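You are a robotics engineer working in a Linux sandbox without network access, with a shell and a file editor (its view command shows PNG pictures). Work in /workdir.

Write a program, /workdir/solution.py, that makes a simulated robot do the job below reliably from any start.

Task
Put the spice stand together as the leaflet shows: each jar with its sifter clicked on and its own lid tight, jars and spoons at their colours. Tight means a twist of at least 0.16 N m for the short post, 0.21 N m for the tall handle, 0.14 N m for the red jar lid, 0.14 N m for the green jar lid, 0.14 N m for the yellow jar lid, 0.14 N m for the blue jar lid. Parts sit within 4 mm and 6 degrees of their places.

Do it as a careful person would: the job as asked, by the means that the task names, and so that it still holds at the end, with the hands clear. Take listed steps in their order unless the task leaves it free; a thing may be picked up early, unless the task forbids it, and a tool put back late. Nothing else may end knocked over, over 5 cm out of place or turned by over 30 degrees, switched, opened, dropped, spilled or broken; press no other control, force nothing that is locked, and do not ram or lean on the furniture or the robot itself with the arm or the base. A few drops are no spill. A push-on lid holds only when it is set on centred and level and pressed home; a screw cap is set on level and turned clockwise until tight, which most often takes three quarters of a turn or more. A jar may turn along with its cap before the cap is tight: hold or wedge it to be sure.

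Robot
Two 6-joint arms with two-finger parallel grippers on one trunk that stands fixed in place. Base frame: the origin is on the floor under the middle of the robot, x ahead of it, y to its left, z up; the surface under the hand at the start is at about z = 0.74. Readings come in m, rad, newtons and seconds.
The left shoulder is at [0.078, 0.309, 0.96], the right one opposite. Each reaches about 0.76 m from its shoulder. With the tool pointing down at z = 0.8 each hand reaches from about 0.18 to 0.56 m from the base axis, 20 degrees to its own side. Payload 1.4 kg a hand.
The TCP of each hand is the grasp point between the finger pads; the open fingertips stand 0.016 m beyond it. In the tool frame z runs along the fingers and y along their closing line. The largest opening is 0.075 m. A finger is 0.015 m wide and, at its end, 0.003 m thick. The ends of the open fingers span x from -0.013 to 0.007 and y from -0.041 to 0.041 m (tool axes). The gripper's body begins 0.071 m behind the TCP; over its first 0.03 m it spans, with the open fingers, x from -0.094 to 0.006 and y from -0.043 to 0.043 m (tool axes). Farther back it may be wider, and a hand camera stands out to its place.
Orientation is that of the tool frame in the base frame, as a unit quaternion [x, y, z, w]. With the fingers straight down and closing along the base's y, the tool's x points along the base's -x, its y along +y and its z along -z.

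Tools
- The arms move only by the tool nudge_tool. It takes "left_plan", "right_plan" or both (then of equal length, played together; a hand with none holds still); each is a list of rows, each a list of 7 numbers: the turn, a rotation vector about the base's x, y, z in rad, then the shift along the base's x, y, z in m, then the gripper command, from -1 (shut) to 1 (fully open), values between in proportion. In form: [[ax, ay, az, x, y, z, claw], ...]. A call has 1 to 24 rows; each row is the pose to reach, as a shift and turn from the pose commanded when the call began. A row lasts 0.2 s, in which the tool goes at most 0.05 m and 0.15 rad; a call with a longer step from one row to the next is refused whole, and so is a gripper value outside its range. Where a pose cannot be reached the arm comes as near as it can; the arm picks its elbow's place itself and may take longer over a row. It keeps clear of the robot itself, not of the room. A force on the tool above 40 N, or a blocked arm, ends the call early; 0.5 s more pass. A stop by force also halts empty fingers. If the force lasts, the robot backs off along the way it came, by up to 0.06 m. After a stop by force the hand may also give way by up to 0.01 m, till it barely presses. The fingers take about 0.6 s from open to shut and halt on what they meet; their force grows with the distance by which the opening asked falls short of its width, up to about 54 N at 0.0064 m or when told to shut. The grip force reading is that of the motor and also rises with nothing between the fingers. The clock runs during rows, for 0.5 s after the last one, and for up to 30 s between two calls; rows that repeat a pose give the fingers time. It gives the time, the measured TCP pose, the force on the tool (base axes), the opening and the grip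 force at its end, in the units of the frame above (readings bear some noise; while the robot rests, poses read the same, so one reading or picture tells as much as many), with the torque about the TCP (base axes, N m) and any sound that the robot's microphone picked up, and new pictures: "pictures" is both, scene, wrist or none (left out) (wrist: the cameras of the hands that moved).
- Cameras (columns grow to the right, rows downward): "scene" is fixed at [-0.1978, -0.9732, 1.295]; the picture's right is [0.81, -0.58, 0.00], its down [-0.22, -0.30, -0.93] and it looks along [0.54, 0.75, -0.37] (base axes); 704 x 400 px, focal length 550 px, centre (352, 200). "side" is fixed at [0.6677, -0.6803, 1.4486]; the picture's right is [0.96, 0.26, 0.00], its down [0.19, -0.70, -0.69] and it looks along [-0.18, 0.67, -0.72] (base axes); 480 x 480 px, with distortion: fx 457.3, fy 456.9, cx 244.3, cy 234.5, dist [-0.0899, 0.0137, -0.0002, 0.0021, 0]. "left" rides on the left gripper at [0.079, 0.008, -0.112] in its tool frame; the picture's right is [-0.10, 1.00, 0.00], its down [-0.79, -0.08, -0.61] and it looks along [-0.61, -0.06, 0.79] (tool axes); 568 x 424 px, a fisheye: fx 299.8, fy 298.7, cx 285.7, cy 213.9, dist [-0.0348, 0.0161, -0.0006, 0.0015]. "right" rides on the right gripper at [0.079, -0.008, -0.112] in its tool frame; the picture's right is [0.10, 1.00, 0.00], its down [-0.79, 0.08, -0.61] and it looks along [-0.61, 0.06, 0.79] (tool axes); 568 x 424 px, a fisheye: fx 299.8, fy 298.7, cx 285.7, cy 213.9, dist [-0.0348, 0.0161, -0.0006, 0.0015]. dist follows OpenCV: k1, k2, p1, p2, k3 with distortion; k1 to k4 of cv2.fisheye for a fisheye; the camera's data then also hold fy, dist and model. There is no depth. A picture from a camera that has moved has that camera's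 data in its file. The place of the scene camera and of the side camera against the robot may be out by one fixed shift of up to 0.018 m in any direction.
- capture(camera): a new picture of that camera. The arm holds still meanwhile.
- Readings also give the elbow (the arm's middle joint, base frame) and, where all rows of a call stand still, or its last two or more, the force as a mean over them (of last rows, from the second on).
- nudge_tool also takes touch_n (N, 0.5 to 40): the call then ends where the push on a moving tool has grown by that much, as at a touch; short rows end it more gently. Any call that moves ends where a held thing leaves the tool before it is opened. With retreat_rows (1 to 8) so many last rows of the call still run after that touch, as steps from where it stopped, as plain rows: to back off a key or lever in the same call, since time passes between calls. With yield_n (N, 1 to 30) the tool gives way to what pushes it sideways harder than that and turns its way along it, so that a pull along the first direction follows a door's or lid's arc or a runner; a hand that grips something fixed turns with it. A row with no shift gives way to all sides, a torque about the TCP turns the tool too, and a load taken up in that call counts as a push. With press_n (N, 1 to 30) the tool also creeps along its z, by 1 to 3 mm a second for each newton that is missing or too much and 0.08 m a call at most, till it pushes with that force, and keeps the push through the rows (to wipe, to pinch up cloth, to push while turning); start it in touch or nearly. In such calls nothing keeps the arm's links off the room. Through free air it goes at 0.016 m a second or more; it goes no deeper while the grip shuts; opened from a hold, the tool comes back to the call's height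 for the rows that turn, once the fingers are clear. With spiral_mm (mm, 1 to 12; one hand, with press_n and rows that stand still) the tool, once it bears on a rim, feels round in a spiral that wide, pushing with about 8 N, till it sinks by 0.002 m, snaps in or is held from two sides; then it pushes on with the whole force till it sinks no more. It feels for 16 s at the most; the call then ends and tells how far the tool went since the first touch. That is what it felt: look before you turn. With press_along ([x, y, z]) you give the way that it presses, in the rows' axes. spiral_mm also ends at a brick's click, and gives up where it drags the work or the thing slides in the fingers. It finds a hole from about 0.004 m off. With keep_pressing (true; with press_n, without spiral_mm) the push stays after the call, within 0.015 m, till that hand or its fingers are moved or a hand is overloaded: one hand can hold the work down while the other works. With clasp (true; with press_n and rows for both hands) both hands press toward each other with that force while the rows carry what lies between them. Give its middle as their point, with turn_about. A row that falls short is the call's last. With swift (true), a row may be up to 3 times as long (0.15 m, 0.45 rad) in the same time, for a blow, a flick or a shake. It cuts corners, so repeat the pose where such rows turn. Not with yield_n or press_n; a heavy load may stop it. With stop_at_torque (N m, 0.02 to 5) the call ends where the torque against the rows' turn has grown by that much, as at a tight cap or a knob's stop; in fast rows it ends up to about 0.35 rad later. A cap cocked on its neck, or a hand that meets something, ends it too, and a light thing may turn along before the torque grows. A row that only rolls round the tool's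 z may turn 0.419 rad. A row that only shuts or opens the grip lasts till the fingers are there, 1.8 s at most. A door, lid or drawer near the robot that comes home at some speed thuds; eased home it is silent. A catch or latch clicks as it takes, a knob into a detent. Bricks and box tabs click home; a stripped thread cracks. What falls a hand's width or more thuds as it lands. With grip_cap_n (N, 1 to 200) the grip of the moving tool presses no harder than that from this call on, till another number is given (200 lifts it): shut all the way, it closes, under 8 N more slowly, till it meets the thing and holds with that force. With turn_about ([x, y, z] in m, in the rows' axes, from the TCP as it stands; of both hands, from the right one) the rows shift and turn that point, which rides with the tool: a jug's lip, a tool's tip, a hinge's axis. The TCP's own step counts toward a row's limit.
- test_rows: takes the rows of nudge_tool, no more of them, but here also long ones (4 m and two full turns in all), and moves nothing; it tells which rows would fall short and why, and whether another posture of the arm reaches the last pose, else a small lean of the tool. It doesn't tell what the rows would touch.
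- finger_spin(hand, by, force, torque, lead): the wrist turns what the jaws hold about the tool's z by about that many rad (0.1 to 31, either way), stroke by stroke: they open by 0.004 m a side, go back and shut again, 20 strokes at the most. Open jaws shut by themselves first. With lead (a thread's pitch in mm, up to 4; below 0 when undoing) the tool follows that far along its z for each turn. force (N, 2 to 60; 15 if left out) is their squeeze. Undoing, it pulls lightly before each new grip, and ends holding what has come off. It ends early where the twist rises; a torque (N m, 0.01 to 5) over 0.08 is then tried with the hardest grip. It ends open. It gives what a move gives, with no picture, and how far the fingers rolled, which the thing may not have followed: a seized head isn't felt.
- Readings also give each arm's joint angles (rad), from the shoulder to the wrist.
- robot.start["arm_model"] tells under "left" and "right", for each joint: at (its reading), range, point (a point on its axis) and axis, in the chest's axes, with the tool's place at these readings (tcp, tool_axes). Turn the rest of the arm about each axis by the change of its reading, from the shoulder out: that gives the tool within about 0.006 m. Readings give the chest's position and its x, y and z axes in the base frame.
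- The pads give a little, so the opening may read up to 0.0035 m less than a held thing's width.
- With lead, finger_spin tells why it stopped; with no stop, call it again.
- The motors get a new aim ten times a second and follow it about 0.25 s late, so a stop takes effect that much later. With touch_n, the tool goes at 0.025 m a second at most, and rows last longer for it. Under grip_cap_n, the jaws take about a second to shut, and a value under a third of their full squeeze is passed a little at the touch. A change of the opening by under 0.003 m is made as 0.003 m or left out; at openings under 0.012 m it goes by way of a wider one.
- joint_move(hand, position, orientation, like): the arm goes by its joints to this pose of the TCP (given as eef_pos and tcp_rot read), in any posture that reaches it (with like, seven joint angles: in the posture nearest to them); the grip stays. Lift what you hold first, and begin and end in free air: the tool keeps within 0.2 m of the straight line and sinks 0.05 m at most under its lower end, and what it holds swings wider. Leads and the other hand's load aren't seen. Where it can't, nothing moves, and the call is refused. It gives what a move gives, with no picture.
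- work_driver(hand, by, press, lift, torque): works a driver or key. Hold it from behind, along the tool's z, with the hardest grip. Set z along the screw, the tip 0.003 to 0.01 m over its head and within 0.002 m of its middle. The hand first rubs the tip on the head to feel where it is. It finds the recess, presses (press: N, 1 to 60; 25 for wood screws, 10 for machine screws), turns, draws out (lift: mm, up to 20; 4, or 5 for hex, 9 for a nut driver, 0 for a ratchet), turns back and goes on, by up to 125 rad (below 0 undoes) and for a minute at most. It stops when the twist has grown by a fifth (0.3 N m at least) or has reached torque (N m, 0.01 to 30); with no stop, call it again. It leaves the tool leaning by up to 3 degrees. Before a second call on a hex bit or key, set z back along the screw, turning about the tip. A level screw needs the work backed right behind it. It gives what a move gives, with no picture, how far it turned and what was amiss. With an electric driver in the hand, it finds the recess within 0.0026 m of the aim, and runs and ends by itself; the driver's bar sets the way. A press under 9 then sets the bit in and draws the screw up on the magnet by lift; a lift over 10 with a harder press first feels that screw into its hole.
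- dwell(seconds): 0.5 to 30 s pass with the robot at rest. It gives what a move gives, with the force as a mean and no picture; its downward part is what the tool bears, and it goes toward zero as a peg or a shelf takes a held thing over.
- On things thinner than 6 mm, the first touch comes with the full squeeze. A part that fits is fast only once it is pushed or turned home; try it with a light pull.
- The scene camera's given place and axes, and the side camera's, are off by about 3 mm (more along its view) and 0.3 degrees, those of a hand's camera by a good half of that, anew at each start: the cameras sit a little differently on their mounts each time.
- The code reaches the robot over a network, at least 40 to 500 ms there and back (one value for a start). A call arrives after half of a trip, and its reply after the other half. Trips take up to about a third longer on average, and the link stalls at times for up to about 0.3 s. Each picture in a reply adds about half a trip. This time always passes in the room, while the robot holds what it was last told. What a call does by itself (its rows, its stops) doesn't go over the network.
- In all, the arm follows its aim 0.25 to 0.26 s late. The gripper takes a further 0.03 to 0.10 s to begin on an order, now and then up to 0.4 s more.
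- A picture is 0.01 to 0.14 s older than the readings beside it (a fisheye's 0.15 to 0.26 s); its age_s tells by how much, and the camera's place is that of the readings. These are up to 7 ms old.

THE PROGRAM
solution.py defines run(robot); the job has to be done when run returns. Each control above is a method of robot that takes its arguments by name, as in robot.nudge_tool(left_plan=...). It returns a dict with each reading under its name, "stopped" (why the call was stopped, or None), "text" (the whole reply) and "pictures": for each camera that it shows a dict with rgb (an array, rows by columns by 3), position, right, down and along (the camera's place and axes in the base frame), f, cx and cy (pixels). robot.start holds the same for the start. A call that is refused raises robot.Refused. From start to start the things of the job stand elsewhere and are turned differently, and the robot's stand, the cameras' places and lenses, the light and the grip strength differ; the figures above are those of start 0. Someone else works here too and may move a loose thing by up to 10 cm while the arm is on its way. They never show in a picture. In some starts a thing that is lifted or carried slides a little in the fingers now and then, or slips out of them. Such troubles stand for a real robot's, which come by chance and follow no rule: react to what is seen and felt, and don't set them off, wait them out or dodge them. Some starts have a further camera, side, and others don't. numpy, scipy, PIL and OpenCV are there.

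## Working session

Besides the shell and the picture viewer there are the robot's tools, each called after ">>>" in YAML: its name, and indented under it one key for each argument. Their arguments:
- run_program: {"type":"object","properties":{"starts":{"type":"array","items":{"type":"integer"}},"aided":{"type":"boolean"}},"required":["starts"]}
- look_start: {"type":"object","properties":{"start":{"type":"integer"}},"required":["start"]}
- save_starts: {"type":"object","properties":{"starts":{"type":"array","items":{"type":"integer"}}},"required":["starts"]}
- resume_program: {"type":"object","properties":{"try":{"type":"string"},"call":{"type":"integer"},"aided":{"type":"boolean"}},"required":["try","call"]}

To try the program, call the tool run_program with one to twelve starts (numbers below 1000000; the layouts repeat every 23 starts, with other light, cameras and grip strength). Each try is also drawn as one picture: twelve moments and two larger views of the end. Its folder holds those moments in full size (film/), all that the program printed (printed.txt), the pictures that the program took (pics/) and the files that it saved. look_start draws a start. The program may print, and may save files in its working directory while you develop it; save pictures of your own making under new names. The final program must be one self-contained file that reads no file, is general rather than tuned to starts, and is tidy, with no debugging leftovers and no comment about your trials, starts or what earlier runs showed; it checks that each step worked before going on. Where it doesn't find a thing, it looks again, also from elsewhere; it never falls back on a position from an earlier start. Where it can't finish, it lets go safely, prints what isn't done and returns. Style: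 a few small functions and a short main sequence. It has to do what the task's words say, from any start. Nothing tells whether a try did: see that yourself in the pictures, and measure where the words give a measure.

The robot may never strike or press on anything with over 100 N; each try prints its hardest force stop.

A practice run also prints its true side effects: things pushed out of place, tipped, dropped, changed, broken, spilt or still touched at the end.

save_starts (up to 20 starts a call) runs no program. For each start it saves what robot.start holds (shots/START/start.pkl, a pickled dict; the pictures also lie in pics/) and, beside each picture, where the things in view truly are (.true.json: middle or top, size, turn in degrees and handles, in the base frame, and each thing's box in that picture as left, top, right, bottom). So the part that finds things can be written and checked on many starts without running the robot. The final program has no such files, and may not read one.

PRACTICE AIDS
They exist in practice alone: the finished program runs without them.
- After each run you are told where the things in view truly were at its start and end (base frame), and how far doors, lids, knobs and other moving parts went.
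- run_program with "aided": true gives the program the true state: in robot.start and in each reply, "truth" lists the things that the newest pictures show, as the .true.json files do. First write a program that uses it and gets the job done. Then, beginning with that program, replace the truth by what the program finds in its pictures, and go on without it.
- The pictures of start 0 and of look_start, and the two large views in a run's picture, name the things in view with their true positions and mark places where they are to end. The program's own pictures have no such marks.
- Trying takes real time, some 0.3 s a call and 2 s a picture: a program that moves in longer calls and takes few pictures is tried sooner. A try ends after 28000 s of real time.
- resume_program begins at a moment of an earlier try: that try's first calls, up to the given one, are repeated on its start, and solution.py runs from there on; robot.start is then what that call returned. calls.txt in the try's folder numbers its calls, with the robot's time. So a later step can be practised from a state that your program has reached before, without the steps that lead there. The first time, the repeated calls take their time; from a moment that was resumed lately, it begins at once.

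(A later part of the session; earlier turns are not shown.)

View /workdir/pics/sheet.jpg

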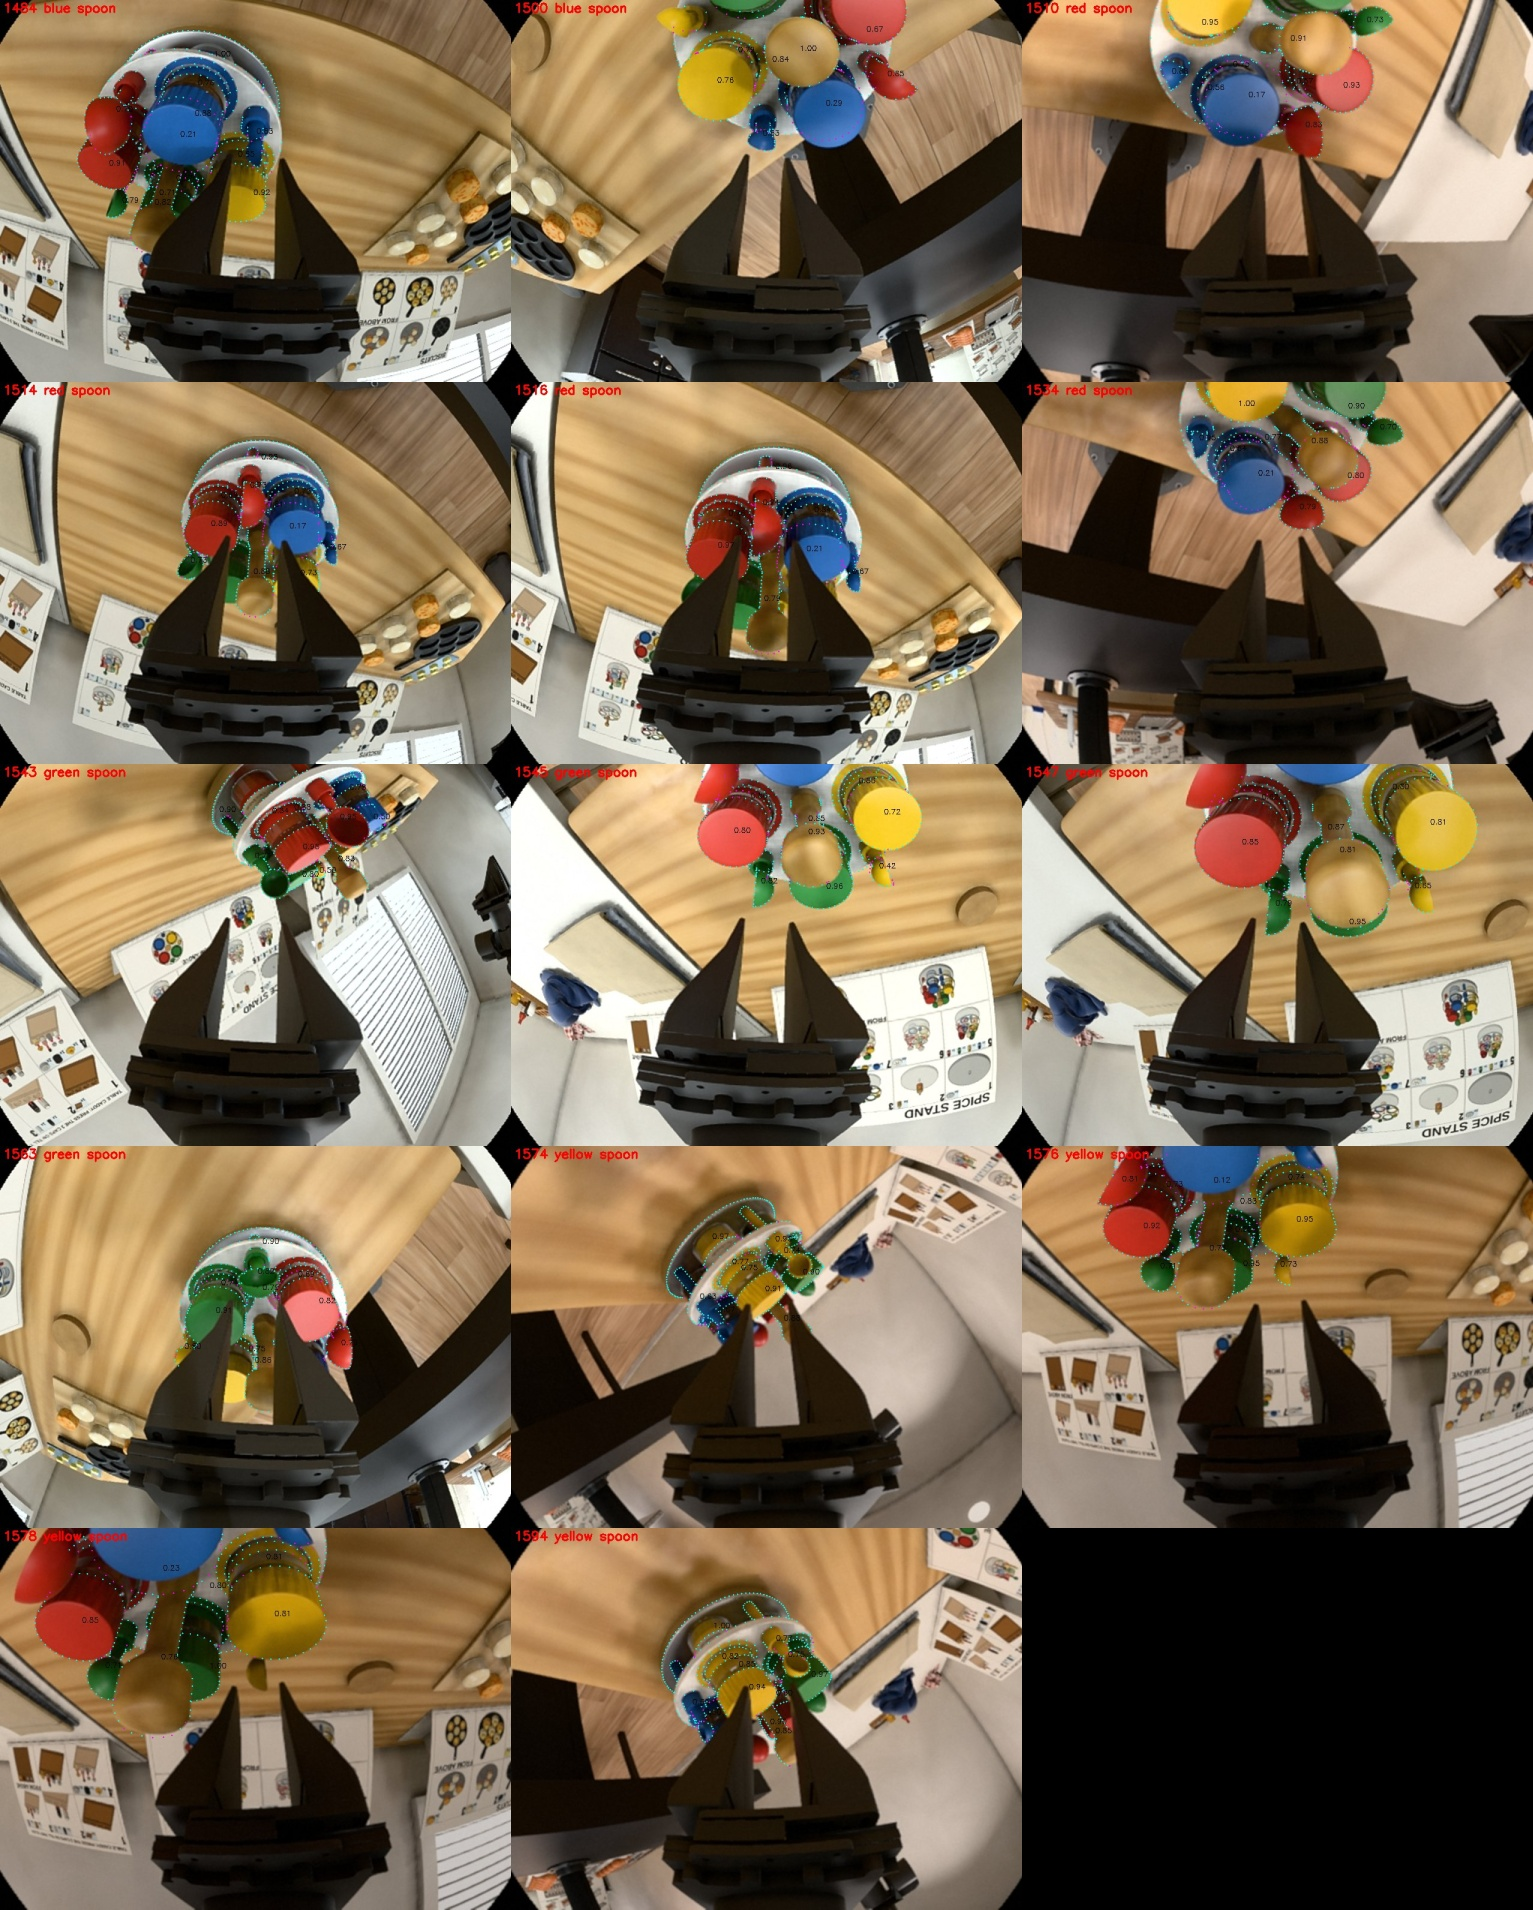

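```bash
cd /workdir && wc -l src/*.py && ls runs | tail -20
```

```text
   141 src/a_geometry.py
   233 src/b_parts.py
   164 src/c_vision.py
   322 src/d_scene.py
   153 src/e_arm.py
   494 src/f_plan.py
   353 src/g_hands.py
   403 src/h_job.py
  2263 total
046_start107
046_start110
046_start113
046_start93
046_start94
046_start96
046_start99
049_start115
049_start118
049_start120
049_start121
049_start124
049_start126
049_start129
049_start131
049_start132
049_start134
049_start135
049_start137
051_start132
```

```bash
cd /workdir && cat src/h_job.py
```

```text
# ---------------------------------------------------------------- joining the parts

Thread = namedtuple("Thread", "tight pitch grip step")      # step: half degrees by which it is twisted on at the end
THREADS = {"post": Thread(0.16, 1.25 * MM, 50, 8), "handle": Thread(0.21, 1.25 * MM, 50, 8),
           "lid": Thread(0.14, 4 * MM, 60, 14)}
SUNFLOWER = polar(np.sqrt(np.arange(16)), 2.4 * np.arange(16))


class Fitter(Cell):
    """Sets parts into their seats, screws them tight and clicks them home."""

    def probe(self, arm, over, spread):
        """Dabs the held part onto its seat at one spot after another, till it goes in."""
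        part = arm.load
        fit, foot, drift, jams = FITS[part.kind], part.local[:3, 3], np.zeros(3), 0

        def spot():
            return (inv(part.place) @ part.pose)[:3, 3]

        def bear(spots, shares):
            if arm.push(over(np.array(spots)), np.outer(shares, -fit.push * Z), foot):
                raise Trouble(f"the {part.name} meets something")

        rim = fit.mouth
        for aside in SUNFLOWER * fit.spacing * spread:
            hop = [aside + drift + (rim + rise * MM) * Z for rise in (5, 5, 5, 3.5, 2, 0.5, -1, -2)]
            bear([spot() * [1, 1, 0] + hop[0] * Z, *hop], [0, 0, 0, 0, 0, 0, 0.2, 0.6, 1])
            drift += 0.3 * (aside - spot()) * [1, 1, 0]
            step = 4 * MM
            while spot()[2] < rim - 1.3 * MM:
                rim, level = spot()[2], spot() * [0.5, 0.5, 0]
                bear(level + np.outer(np.linspace(rim, max(rim - step, fit.rest - 2 * MM), 4), Z), np.ones(4))
                step = min(2 * step, 12 * MM)
            rim = spot()[2]
            jams += rim < fit.mouth - 7 * MM
            if rim < fit.rest + fit.slack or jams > 3:
                break
        return rim < fit.rest + fit.slack

    def enter(self, arm):
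        """Lowers the held part into its seat, feeling for it in ever wider circles."""
        part = arm.load
        mouth, rest, slack, *_ = FITS[part.kind]
        tool = self.spin_for(arm, part.place @ shift(rest * Z), mouth - rest + 0.015)

        def over(spot):
            return part.place @ shift(spot) @ self.fitted(arm, tool)

        self.descend(arm, part, lambda: over((mouth + 0.015) * Z))
        for k, spread in enumerate((1, 1.45, 1.9, 1.25)):
            arm.glide(over((mouth + 6 * MM) * Z), 0.3)
            self.check_load(arm)
            arm.settle(over((mouth + 4 * MM) * Z), part.local[:3, 3], 1.2 * MM)
            entered = self.probe(arm, over, spread)
            self.scene.jostle(part)
            seen = self.check_load(arm)
            arm.relax()
            miss = (inv(part.place) @ part.pose)[:3, 3]
            if entered and seen >= 0.4 - 0.1 * k and norm(miss[:2]) < 4 * MM and miss[2] < (rest + slack + mouth) / 2:
                return
        raise Trouble(f"the {part.name} does not enter its seat")

    def insert(self, arm):
        """Leaves the held part in its seat. One that slips from the fingers right over it may have fallen in."""
        part = arm.load
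        mouth, rest, slack, *_ = FITS[part.kind]
        for hand in self.arms:
            hand.snapped = False
        try:
            self.enter(arm)
        except Trouble:
            if arm.gap > arm.width - 5 * MM or norm((inv(part.place) @ part.pose)[:2, 3]) > 0.01:
                raise
        rest *= part.kind != "spoon"
        yaw = about(Z, rotvec(inv(part.place) @ part.pose)[2] * (not part.round))
        self.scene.put(part, part.place @ shift(rest * Z) @ yaw, part.holder, sigma(1.5, 6, 0.6, 2))
        part.seated = True
        self.let_go(arm, arm.width)
        if not (part.socketed or self.sits(arm, part, min(rest + slack + 3 * MM, mouth - 1.5 * MM))):
            part.seated = False
            raise Trouble(f"the {part.name} does not sit in its place")

    def sits(self, arm, part, height):
        """Whether pictures, if need be from several sides, show a part level in its seat and under this height."""
        def good():
            miss = inv(part.seat) @ part.local
            return miss[2, 3] < height and norm(miss[:2, 3]) < 5 * MM and miss[2, 2] > np.cos(6 * DEG)

        seen = self.look(arm, part)
        if seen < 0.5 or not good():
            self.scene.loosen(part, sigma(1.5, 5, 0.8, 2.5))
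            seen = max(seen, self.inspect(part, good))
        if seen < 0.42:
            part.seated, part.lost = False, True
        return part.seated and good()

    def wind(self, arm, part, tool, span, reserve):
        """Turns the gripped part clockwise by up to this angle. Gives the angle reached, and whether the part has
        stood up to the torque that makes it tight: four times with a reserve for the friction in the joints,
        or twice with a large one."""
        (tight, pitch, _, step), press = THREADS[part.kind], PRESSES[part.kind]
        angles = np.arange(0, span + 8 * DEG, 0.5 * DEG)
        sinks = np.minimum(angles * pitch / (2 * np.pi), max((part.local - part.seat)[2, 3], 0))
        path = part.pose @ shift(np.outer(-sinks, Z)) @ about(Z, -angles) @ tool
        point, end = apply(inv(tool), tool[2, 3] * Z), len(path) - 16

        def reached():
            return norm(rotvec(inv(path) @ arm.pose)).argmin()

        def holds():
            strain = 0
            for _ in range(8):
                if strain >= 4 or reached() + step >= len(path):
                    break
                if arm.push(path[[reached() + step]], -press * Z, point):
                    raise Trouble(f"the {part.name} cannot be turned")
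                if (torque := arm.moment(part.middle)) < 0.6 * tight + 0.05:
                    break
                strain += sum(torque > tight + extra for extra in (reserve, 0.18))
            return strain >= 4

        firm = holds()
        for _ in range(8):
            if firm or reached() > end - 12:
                break
            stopped = arm.push(path[reached():end + 1:14][:22], -press * Z, point, stop_at_torque=0.13)
            firm = (stopped or arm.moment(part.middle) > tight) and holds()
        part.local = part.local @ shift(-sinks[reached()] * Z)
        return angles[reached()], firm

    def screw(self, part):
        """Turns a part clockwise, stroke by stroke, till it is tight. A lid is pressed down hard meanwhile,
        so that its jar stays put."""
        arm, tool, width, span, cost = self.planner.stroke(part)
        if cost == np.inf:
            raise Trouble(f"no hand can turn the {part.name}")
        self.reach_for(arm, part, tool, width)
        opening, thread, turned = arm.opening, THREADS[part.kind], 0
        length = FITS[part.kind].rest / thread.pitch * 2 * np.pi
        for _ in range(int((length + 3 * np.pi) / span) + 3):
            arm.settle(part.pose @ tool, within=1.3 * MM)
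            arm.jaws(0, thread.grip)
            if abs(arm.gap - width) > 4.5 * MM:
                raise Trouble(f"the {part.name} is not gripped well")
            angle, firm = self.wind(arm, part, tool, span, 0.1 if turned < length + np.pi else 0.06)
            turned += angle
            arm.relax()
            arm.jaws(opening)
            self.scene.jostle(part)
            if firm:
                self.scene.loosen(self.scene.base, sigma(0, 1, 2, 0))
                self.let_go(arm, width)
                if self.sits(arm, part, 3 * MM):
                    return
                break
            back = np.linspace(-angle, 0, int(angle / (7 * DEG)) + 2)
            arm.drive(ik(arm.side, part.pose @ about(Z, back) @ tool)[0], 1)
            self.look(arm, part)
        raise Trouble(f"the {part.name} does not go down tight")

    def press(self, part):
        """Presses on a sifter with the shut fingertips, harder and harder, till it is heard to snap home."""
        arm, tool, _, _, cost = self.planner.stroke(part, "press", [0])
        if cost == np.inf:
            raise Trouble(f"no hand can press on the {part.name}")
        arm.jaws(0, GRIPS["press"][3])
        self.descend(arm, part, lambda: part.pose @ shift(0.02 * Z) @ tool)
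        arm.settle(part.pose @ shift(0.004 * Z) @ tool, 16 * MM * Z, 1.3 * MM)
        for force in (3, 14, 20, 25, 30, 34, 38, 42):
            if arm.push([part.pose @ tool], -force * Z, 16 * MM * Z) or arm.snapped or norm(arm.force) > 34:
                break
        arm.relax()
        arm.glide(shift(0.03 * Z) @ arm.pose)
        arm.jaws(OPEN)
        self.scene.jostle(part)

    def click(self, part):
        """Clicks a sifter home. One that stays silent under two different presses has to be set on anew."""
        for tried in range(3):
            if any(arm.snapped for arm in self.arms):
                self.scene.put(part, part.place, part.holder, sigma(1, 0, 0.3, 1))
                return
            if tried < 2:
                self.press(part)
                self.planner.whim += 2
        part.seated = False
        raise Trouble(f"the {part.name} does not click")

    def stands(self, part):
        """Whether pictures from several sides show a spoon upright in its socket. They tell how it is turned."""
        scene, doubt = self.scene, sigma(2, 6, 0.5, 1.5)
        scene.jostle(part)
        views = self.close_views(part)
        pose = scene.best_fit(part, part.place @ about(Z, circle(12)), views, (sigma(2, 12, 0.5, 1), doubt / 2))
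        scene.put(part, pose, part.holder, doubt)
        support = sum(scene.absorb(view, part).get(part, 0.5) - 0.5 for view in views)
        miss = inv(part.seat) @ part.local
        part.seated = support > 0 and miss[2, 3] < 4 * MM and miss[2, 2] > np.cos(6 * DEG)
        part.lost = not part.seated
        return part.seated

    def swivel(self, part):
        """Takes a spoon lightly by its bowl and turns it outward, as far as one stroke goes."""
        arm, tool, width, span, cost = self.planner.swivel(part)
        if cost == np.inf:
            raise Trouble(f"no hand can turn the {part.name}")
        before = part.skew
        self.reach_for(arm, part, tool, width)
        arm.jaws(0, 6)
        if abs(arm.gap - width) > 4.5 * MM:
            raise Trouble(f"the {part.name} is not gripped well")
        span += np.angle(np.exp(1j * (part.skew - before)))
        turns = part.place @ about(Z, np.linspace(0, span, int(abs(span) / (6 * DEG)) + 2)) @ inv(part.place)
        arm.drive(ik(arm.side, turns @ arm.pose)[0], 0.7)
        self.scene.put(part, turns[-1] @ part.pose, part.holder, sigma(2, 6, 0.5, 1))
        self.let_go(arm, width)

    def face(self, part):
        """Turns a spoon in its socket till its bowl is seen to open outward."""
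        for _ in range(6):
            if not self.stands(part):
                self.stale = True
                raise Trouble(f"the {part.name} does not stand in its socket")
            if abs(part.skew) < 3 * DEG:
                return
            self.swivel(part)
        raise Trouble(f"the {part.name} does not face outward")


# ---------------------------------------------------------------- the job

class Job(Fitter):
    """Follows the leaflet part by part, and starts a part anew where something goes wrong."""

    def next_move(self, part):
        """The next move that brings a part nearer to its seat, and whether it ends there."""
        mouth, rest, *_ = FITS[part.kind]
        for yaws in self.planner.facings() if part.kind == "plate" else [[0]]:
            seats = [shift(part.seat[:3, 3]) @ about(Z, yaw) for yaw in yaws]
            goals = [part.holder.pose @ seat @ shift(rest * Z) for seat in seats]
            if move := self.planner.next_move(part, goals, mouth - rest + 0.015):
                for seat, goal in zip(seats, goals):
                    if move.goal is goal:
                        part.seat = seat
                        return move, True
                return move, False
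        raise Trouble(f"no hand can bring the {part.name} to its place")

    def fetch(self, part):
        """Gets a part into a hand that can seat it, clearing the way and changing the grip as needed."""
        for _ in range(8):
            if self.stale or not (part.found and part.holder.found):
                self.search()
            if not (part.found and part.holder.found):
                raise Trouble(f"the {part.name} or its place is not in sight")
            move, last = self.next_move(part)
            if last:
                self.pick(move)
                return move.arm
            self.carry_out(move)
        raise Trouble(f"the {part.name} gets no nearer to its place")

    def berth(self):
        """Slides a base that stands too far off for the work to where the hands reach all round it."""
        for _ in range(8):
            if self.stale or not self.scene.base.found:
                self.search()
            if not self.scene.base.found or remoteness(self.scene.base.middle) < 0.465:
                return
            if not (move := self.planner.berth()):
                raise Trouble("the base cannot be brought nearer")
            self.carry_out(move)

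    def make_room(self, parts):
        """Moves those parts that lie too far off, or will lie too near the stand, to where a hand can take them."""
        base, planner = self.scene.base, self.planner
        for _ in range(10):
            if self.stale:
                self.search()
            hemmed = [part for part in parts
                      if base.found and part.found and part.loose and planner.hemmed(part, part.pose)]
            moves = (planner.clearing(part, [(base.middle, base.radius + 0.03)], 0) for part in hemmed)
            if not (move := next(filter(None, moves), None)):
                return
            self.carry_out(move)

    def mount(self, part):
        if not (part.seated or part.socketed):
            self.insert(self.fetch(part))
        if self.stale:
            self.search()
        if part.kind in THREADS:
            self.screw(part)
        elif part.kind == "sifter":
            self.click(part)
        elif part.kind == "spoon":
            self.face(part)
        part.done = True

    def free(self, arm):
        """Gets a hand out of touch with everything."""
        arm.reset()
        arm.bias *= 0
        if arm.load and arm.gap < arm.width - 5 * MM:
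            arm.load.lost, arm.load, self.stale = True, None, True
        if not arm.load and arm.opening == 0:
            arm.jaws(min(arm.gap + 2 * PLAY, OPEN))
        for _ in range(4):
            if self.planner.gap(arm, arm.joints[None], arm.gap)[0] < 0.012:
                exits = shift(np.outer([0.02, 0.012, 0], Z)) @ arm.pose @ shift(np.outer([0, -0.012, -0.02], Z))
                q, spare = ik(arm.side, exits)
                arm.glide(exits[(self.planner.gap(arm, q, arm.gap) - (spare < 0)).argmax()], 0.3)

    def put_away(self, arm):
        """Puts the held part back on the table, from where it has to be found afresh."""
        part = arm.load
        spots = self.planner.spots(part, [(self.scene.base.middle, 0.1)], 8)
        spots.insert(0 if arm.origin[2, 3] < TABLE + 0.03 else len(spots), arm.origin)
        for over in (0, 0.008, 0.02, 0.04):
            costs = [self.spins(arm, shift(over * Z) @ spot, 0.03)[1].min() // 3 for spot in spots]
            if min(costs) < 30:
                break
        self.set_down(arm, spots[np.argmin(costs + self.planner.whim * self.planner.random.random(len(costs)))], over)
        part.evidence, self.stale = 0, True

    def recover(self):
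        """Frees the hands, finds what has moved, and puts down what is held."""
        for arm in self.arms:
            self.free(arm)
        if self.stale:
            self.search()
        for arm in self.arms:
            if arm.load:
                self.put_away(arm)
        self.upset = False

    def attempt(self, step, *parts):
        """Tries a step several times, each time in a somewhat different way."""
        self.suspects = set()
        for k in range(7):
            self.planner.whim = 0.5 * k
            try:
                if self.upset:
                    self.recover()
                return step(*parts)
            except (Trouble, self.robot.Refused, ValueError) as trouble:
                print(trouble)
                self.upset = True
                self.stale |= k % 3 == 2
        return None

    def ease(self, part):
        """How hard it is to take a part as things lie; the easiest goes first."""
        return self.planner.holds(part, part.pose).min() if part.found else np.inf

    def complete(self, step):
        """Does one step of the leaflet. Gives whether all its parts are done."""
        later = sum(self.scene.steps[self.scene.steps.index(step) + 1:], [])
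        for _ in range(2):
            self.stale |= any(part.vague for part in self.scene.all)
            self.attempt(self.make_room, later)
            waiting = [part for part in step if not part.done]
            while waiting:
                waiting.sort(key=self.ease)
                self.attempt(self.mount, waiting.pop(0))
            if all(part.done for part in step):
                return True
        return False

    def park(self):
        for arm in self.arms:
            arm.opening = OPEN
            self.travel(arm, lookout(arm, *PARK))

    def release(self):
        """Lowers a part that cannot be put away till it rests on something, and lets go of it there."""
        for arm in self.arms:
            if arm.load:
                height = apply(arm.load.pose, arm.load.shape.skin)[:, 2].min() - TABLE
                arm.push(between(arm.pose, shift(-height * Z) @ arm.pose, 20), 0 * Z, touch_n=18)
                self.let_go(arm, arm.width)
        self.park()

    def leave(self):
        """Ends with the hands empty and clear of the table."""
        self.attempt(self.park)
        if self.upset:
            self.upset = False
            self.attempt(self.release)


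def run(robot):
    job = Job(robot)
    job.attempt(job.survey)
    job.attempt(job.berth)
    for step in job.scene.steps:
        if not job.complete(step):
            break
    job.leave()
    missing = [part.name for step in job.scene.steps for part in step if not part.done]
    print("Not done: " + ", ".join(missing) if missing else "The spice stand is put together.")
```

```bash
cd /workdir && grep -n "blue lid" runs/049_start132/log.txt | cut -c1-260 | head -60
```

```text
544:[895 1997s] MOUNT blue lid real 2589 cpu 109 pics 392 moves 2000 MB 254
545:[895 1997s] MOVE r blue lid h12 t-0 p0 i0 -> up [0.33, -0.07]
546:[898 2008s]   look blue lid 1.00 moved [ 0. -0. -0.] 0.0deg low:
547:[900 2011s]   look blue lid 0.98 moved [0. 0. 0.] 0.0deg low:
548:[902 2014s]   look blue lid 0.98 moved [-0. -0.  0.] 0.0deg low:
551:[907 2023s]   look blue lid 0.74 moved [1.  1.3 0.4] 0.4deg low:
552:[910 2036s]   look blue lid 0.53 moved [ 0.4 -0.2 -0.1] 0.2deg low: blue jar 0.46
553:[912 2039s]   look blue lid 0.80 moved [ 0.  -0.3 -0.6] 0.2deg low:
571:[930 2095s]   look blue lid 0.77 moved [ 1.2 -0.2  0.3] 0.3deg low:
572:[933 2099s]   look blue lid 0.87 moved [-0.2  0.8 -0.1] 0.3deg low:
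581:[942 2121s]   look blue lid 0.90 moved [ 0.  -0.5 -0. ] 0.0deg low:
582:[946 2128s]   look blue lid 0.88 moved [ 0.8 -0.  -1.2] 0.7deg low:
583:[946 2128s] CONFIRM blue lid [0.5 0.4 4.3] tilt 0.4 
584:[946 2128s] STROKE blue lid right span 45 tilt 0 cost 8.7
585:[948 2132s]   look blue lid 0.86 moved [ 0.2 -0.4  1. ] 0.4deg low:
586:[950 2136s]   look blue lid 0.94 moved [ 0.1 -0.1  0.3] 0.4deg low:
592:[962 2158s]   look blue lid 0.90 moved [0.5 0.3 0.5] 0.3deg low:
597:[970 2174s]   look blue lid 0.80 moved [0.5 0.1 0.5] 0.4deg low:
603:[979 2193s]   look blue lid 0.90 moved [ 0.6 -0.4  0.4] 0.3deg low:
608:[987 2209s]   look blue lid 0.97 moved [-0.5  0.5  0. ] 0.2deg low:
614:[996 2227s]   look blue lid 0.97 moved [ 0.5 -0.2  0.2] 0.2deg low:
620:[1006 2247s]   look blue lid 0.93 moved [-0.   0.5  0.1] 0.1deg low:
625:[1015 2265s]   look blue lid 0.89 moved [ 0.6 -1.  -0.1] 0.2deg low:
630:[1023 2281s]   look blue lid 1.00 moved [-0.2  0.3  0. ] 0.1deg low:
635:[1031 2298s]   look blue lid 0.77 moved [ 5.3  5.2 -1. ] 0.9deg low:
641:[1041 2318s]   look blue lid 0.79 moved [ 1.8 -5.   1.5] 1.5deg low:
648:[1052 2339s]   look blue lid 0.68 moved [-1.8  1.1 -0.5] 0.9deg low:
649:[1052 2339s] CONFIRM blue lid [1.5 3.6 2.1] tilt 3.1 
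650:[1052 2339s] DONE blue lid
702:[1133 2515s]   look red lid 0.98 moved [-0.  -0.6 -0. ] 0.1deg low: blue lid 0.47
707:[1141 2533s]   look red lid 0.98 moved [-0.2  0.4  0.1] 0.1deg low: blue lid 0.47
724:[1161 2572s]   look red lid 0.98 moved [-0.   1.5  0.2] 0.1deg low: blue lid 0.23
732:[1172 2596s]   look red lid 0.93 moved [-0.2  0.5 -0.1] 0.2deg low: blue lid 0.10
738:[1181 2616s]   look red lid 0.90 moved [-0.1 -0.3  0. ] 0.1deg low: blue lid 0.27
752:[1199 2651s]   look red lid 0.93 moved [-1.2 -0.9 -0.1] 0.2deg low: blue lid 0.14
764:[1213 2680s]   look green lid 0.85 moved [ 0.2  0.4 -0. ] 0.1deg low: blue lid 0.29
770:[1219 2694s]   look green lid 0.92 moved [0.2 0.2 0.5] 0.0deg low: blue lid 0.25
771:[1223 2700s]   look green lid 0.93 moved [0.5 0.  0.8] 0.3deg low: blue lid 0.17
774:[1225 2706s]   look green lid 0.95 moved [ 0.4 -0.5 -0.3] 0.6deg low: blue lid 0.22
775:[1227 2710s]   look green lid 0.95 moved [ 0.1  0.1 -0. ] 0.4deg low: blue lid 0.17
782:[1239 2735s]   look green lid 0.88 moved [0.3 0.5 0.2] 0.3deg low: blue lid 0.21
794:[1256 2766s]   look green lid 0.90 moved [ 0.5  0.8 -0.1] 0.2deg low: blue lid 0.21
806:[1274 2798s]   look green lid 0.88 moved [-0.   0.2 -0.2] 0.2deg low: blue lid 0.22
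818:[1289 2825s]   look green lid 0.88 moved [ 0.2  0.6 -0.1] 0.0deg low: blue lid 0.17
830:[1306 2856s]   look green lid 0.83 moved [-0.5 -1.7  0.2] 0.1deg low: blue lid 0.17
835:[1314 2876s]   look green lid 0.90 moved [-0.7  0.   0.3] 0.1deg low: blue lid 0.10
842:[1325 2898s]   look green lid 0.93 moved [ 0.7  2.6 -0.4] 0.3deg low: blue lid 0.19
857:[1347 2946s]   look green spoon 0.72 moved [ 0.3 -1.   1.4] 0.7deg low: blue lid 0.28
858:[1349 2949s]   look green spoon 0.52 moved [-0.3 -0.3  0.5] 0.3deg low: blue lid 0.22
859:[1351 2952s]   look green spoon 0.66 moved [-0.3 -0.3  0. ] 0.2deg low: blue lid 0.19
870:[1364 2976s]   look green spoon 0.52 moved [-0.2  0.1  0.5] 0.4deg low: blue lid 0.24
871:[1368 2983s]   look green spoon 0.72 moved [0.1 0.9 1.1] 1.2deg low: blue lid 0.26
883:[1386 3028s]   look red spoon 0.71 moved [1.6 2.9 1. ] 1.7deg low: blue lid 0.18
884:[1388 3031s]   look red spoon 0.72 moved [-0.2 -0.4  0.1] 0.1deg low: blue lid 0.11
893:[1401 3054s]   look red spoon 0.72 moved [-0.1 -0.  -0.1] 0.1deg low: blue lid 0.13
894:[1405 3061s]   look red spoon 0.71 moved [-0.5  1.1  0.5] 0.9deg low: blue lid 0.15
905:[1419 3095s]   look yellow spoon 0.90 moved [-1.9 -0.7 -0.5] 0.5deg low: blue lid 0.25
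906:[1421 3098s]   look yellow spoon 0.87 moved [-0.  -0.   0.5] 0.1deg low: blue lid 0.28
907:[1423 3101s]   look yellow spoon 0.91 moved [ 0.3  0.8 -0. ] 0.2deg low: blue lid 0.32
922:[1441 3141s]   look yellow spoon 0.78 moved [-0.8  1.2  0.4] 1.4deg low: blue lid 0.22 green jar 0.42
```

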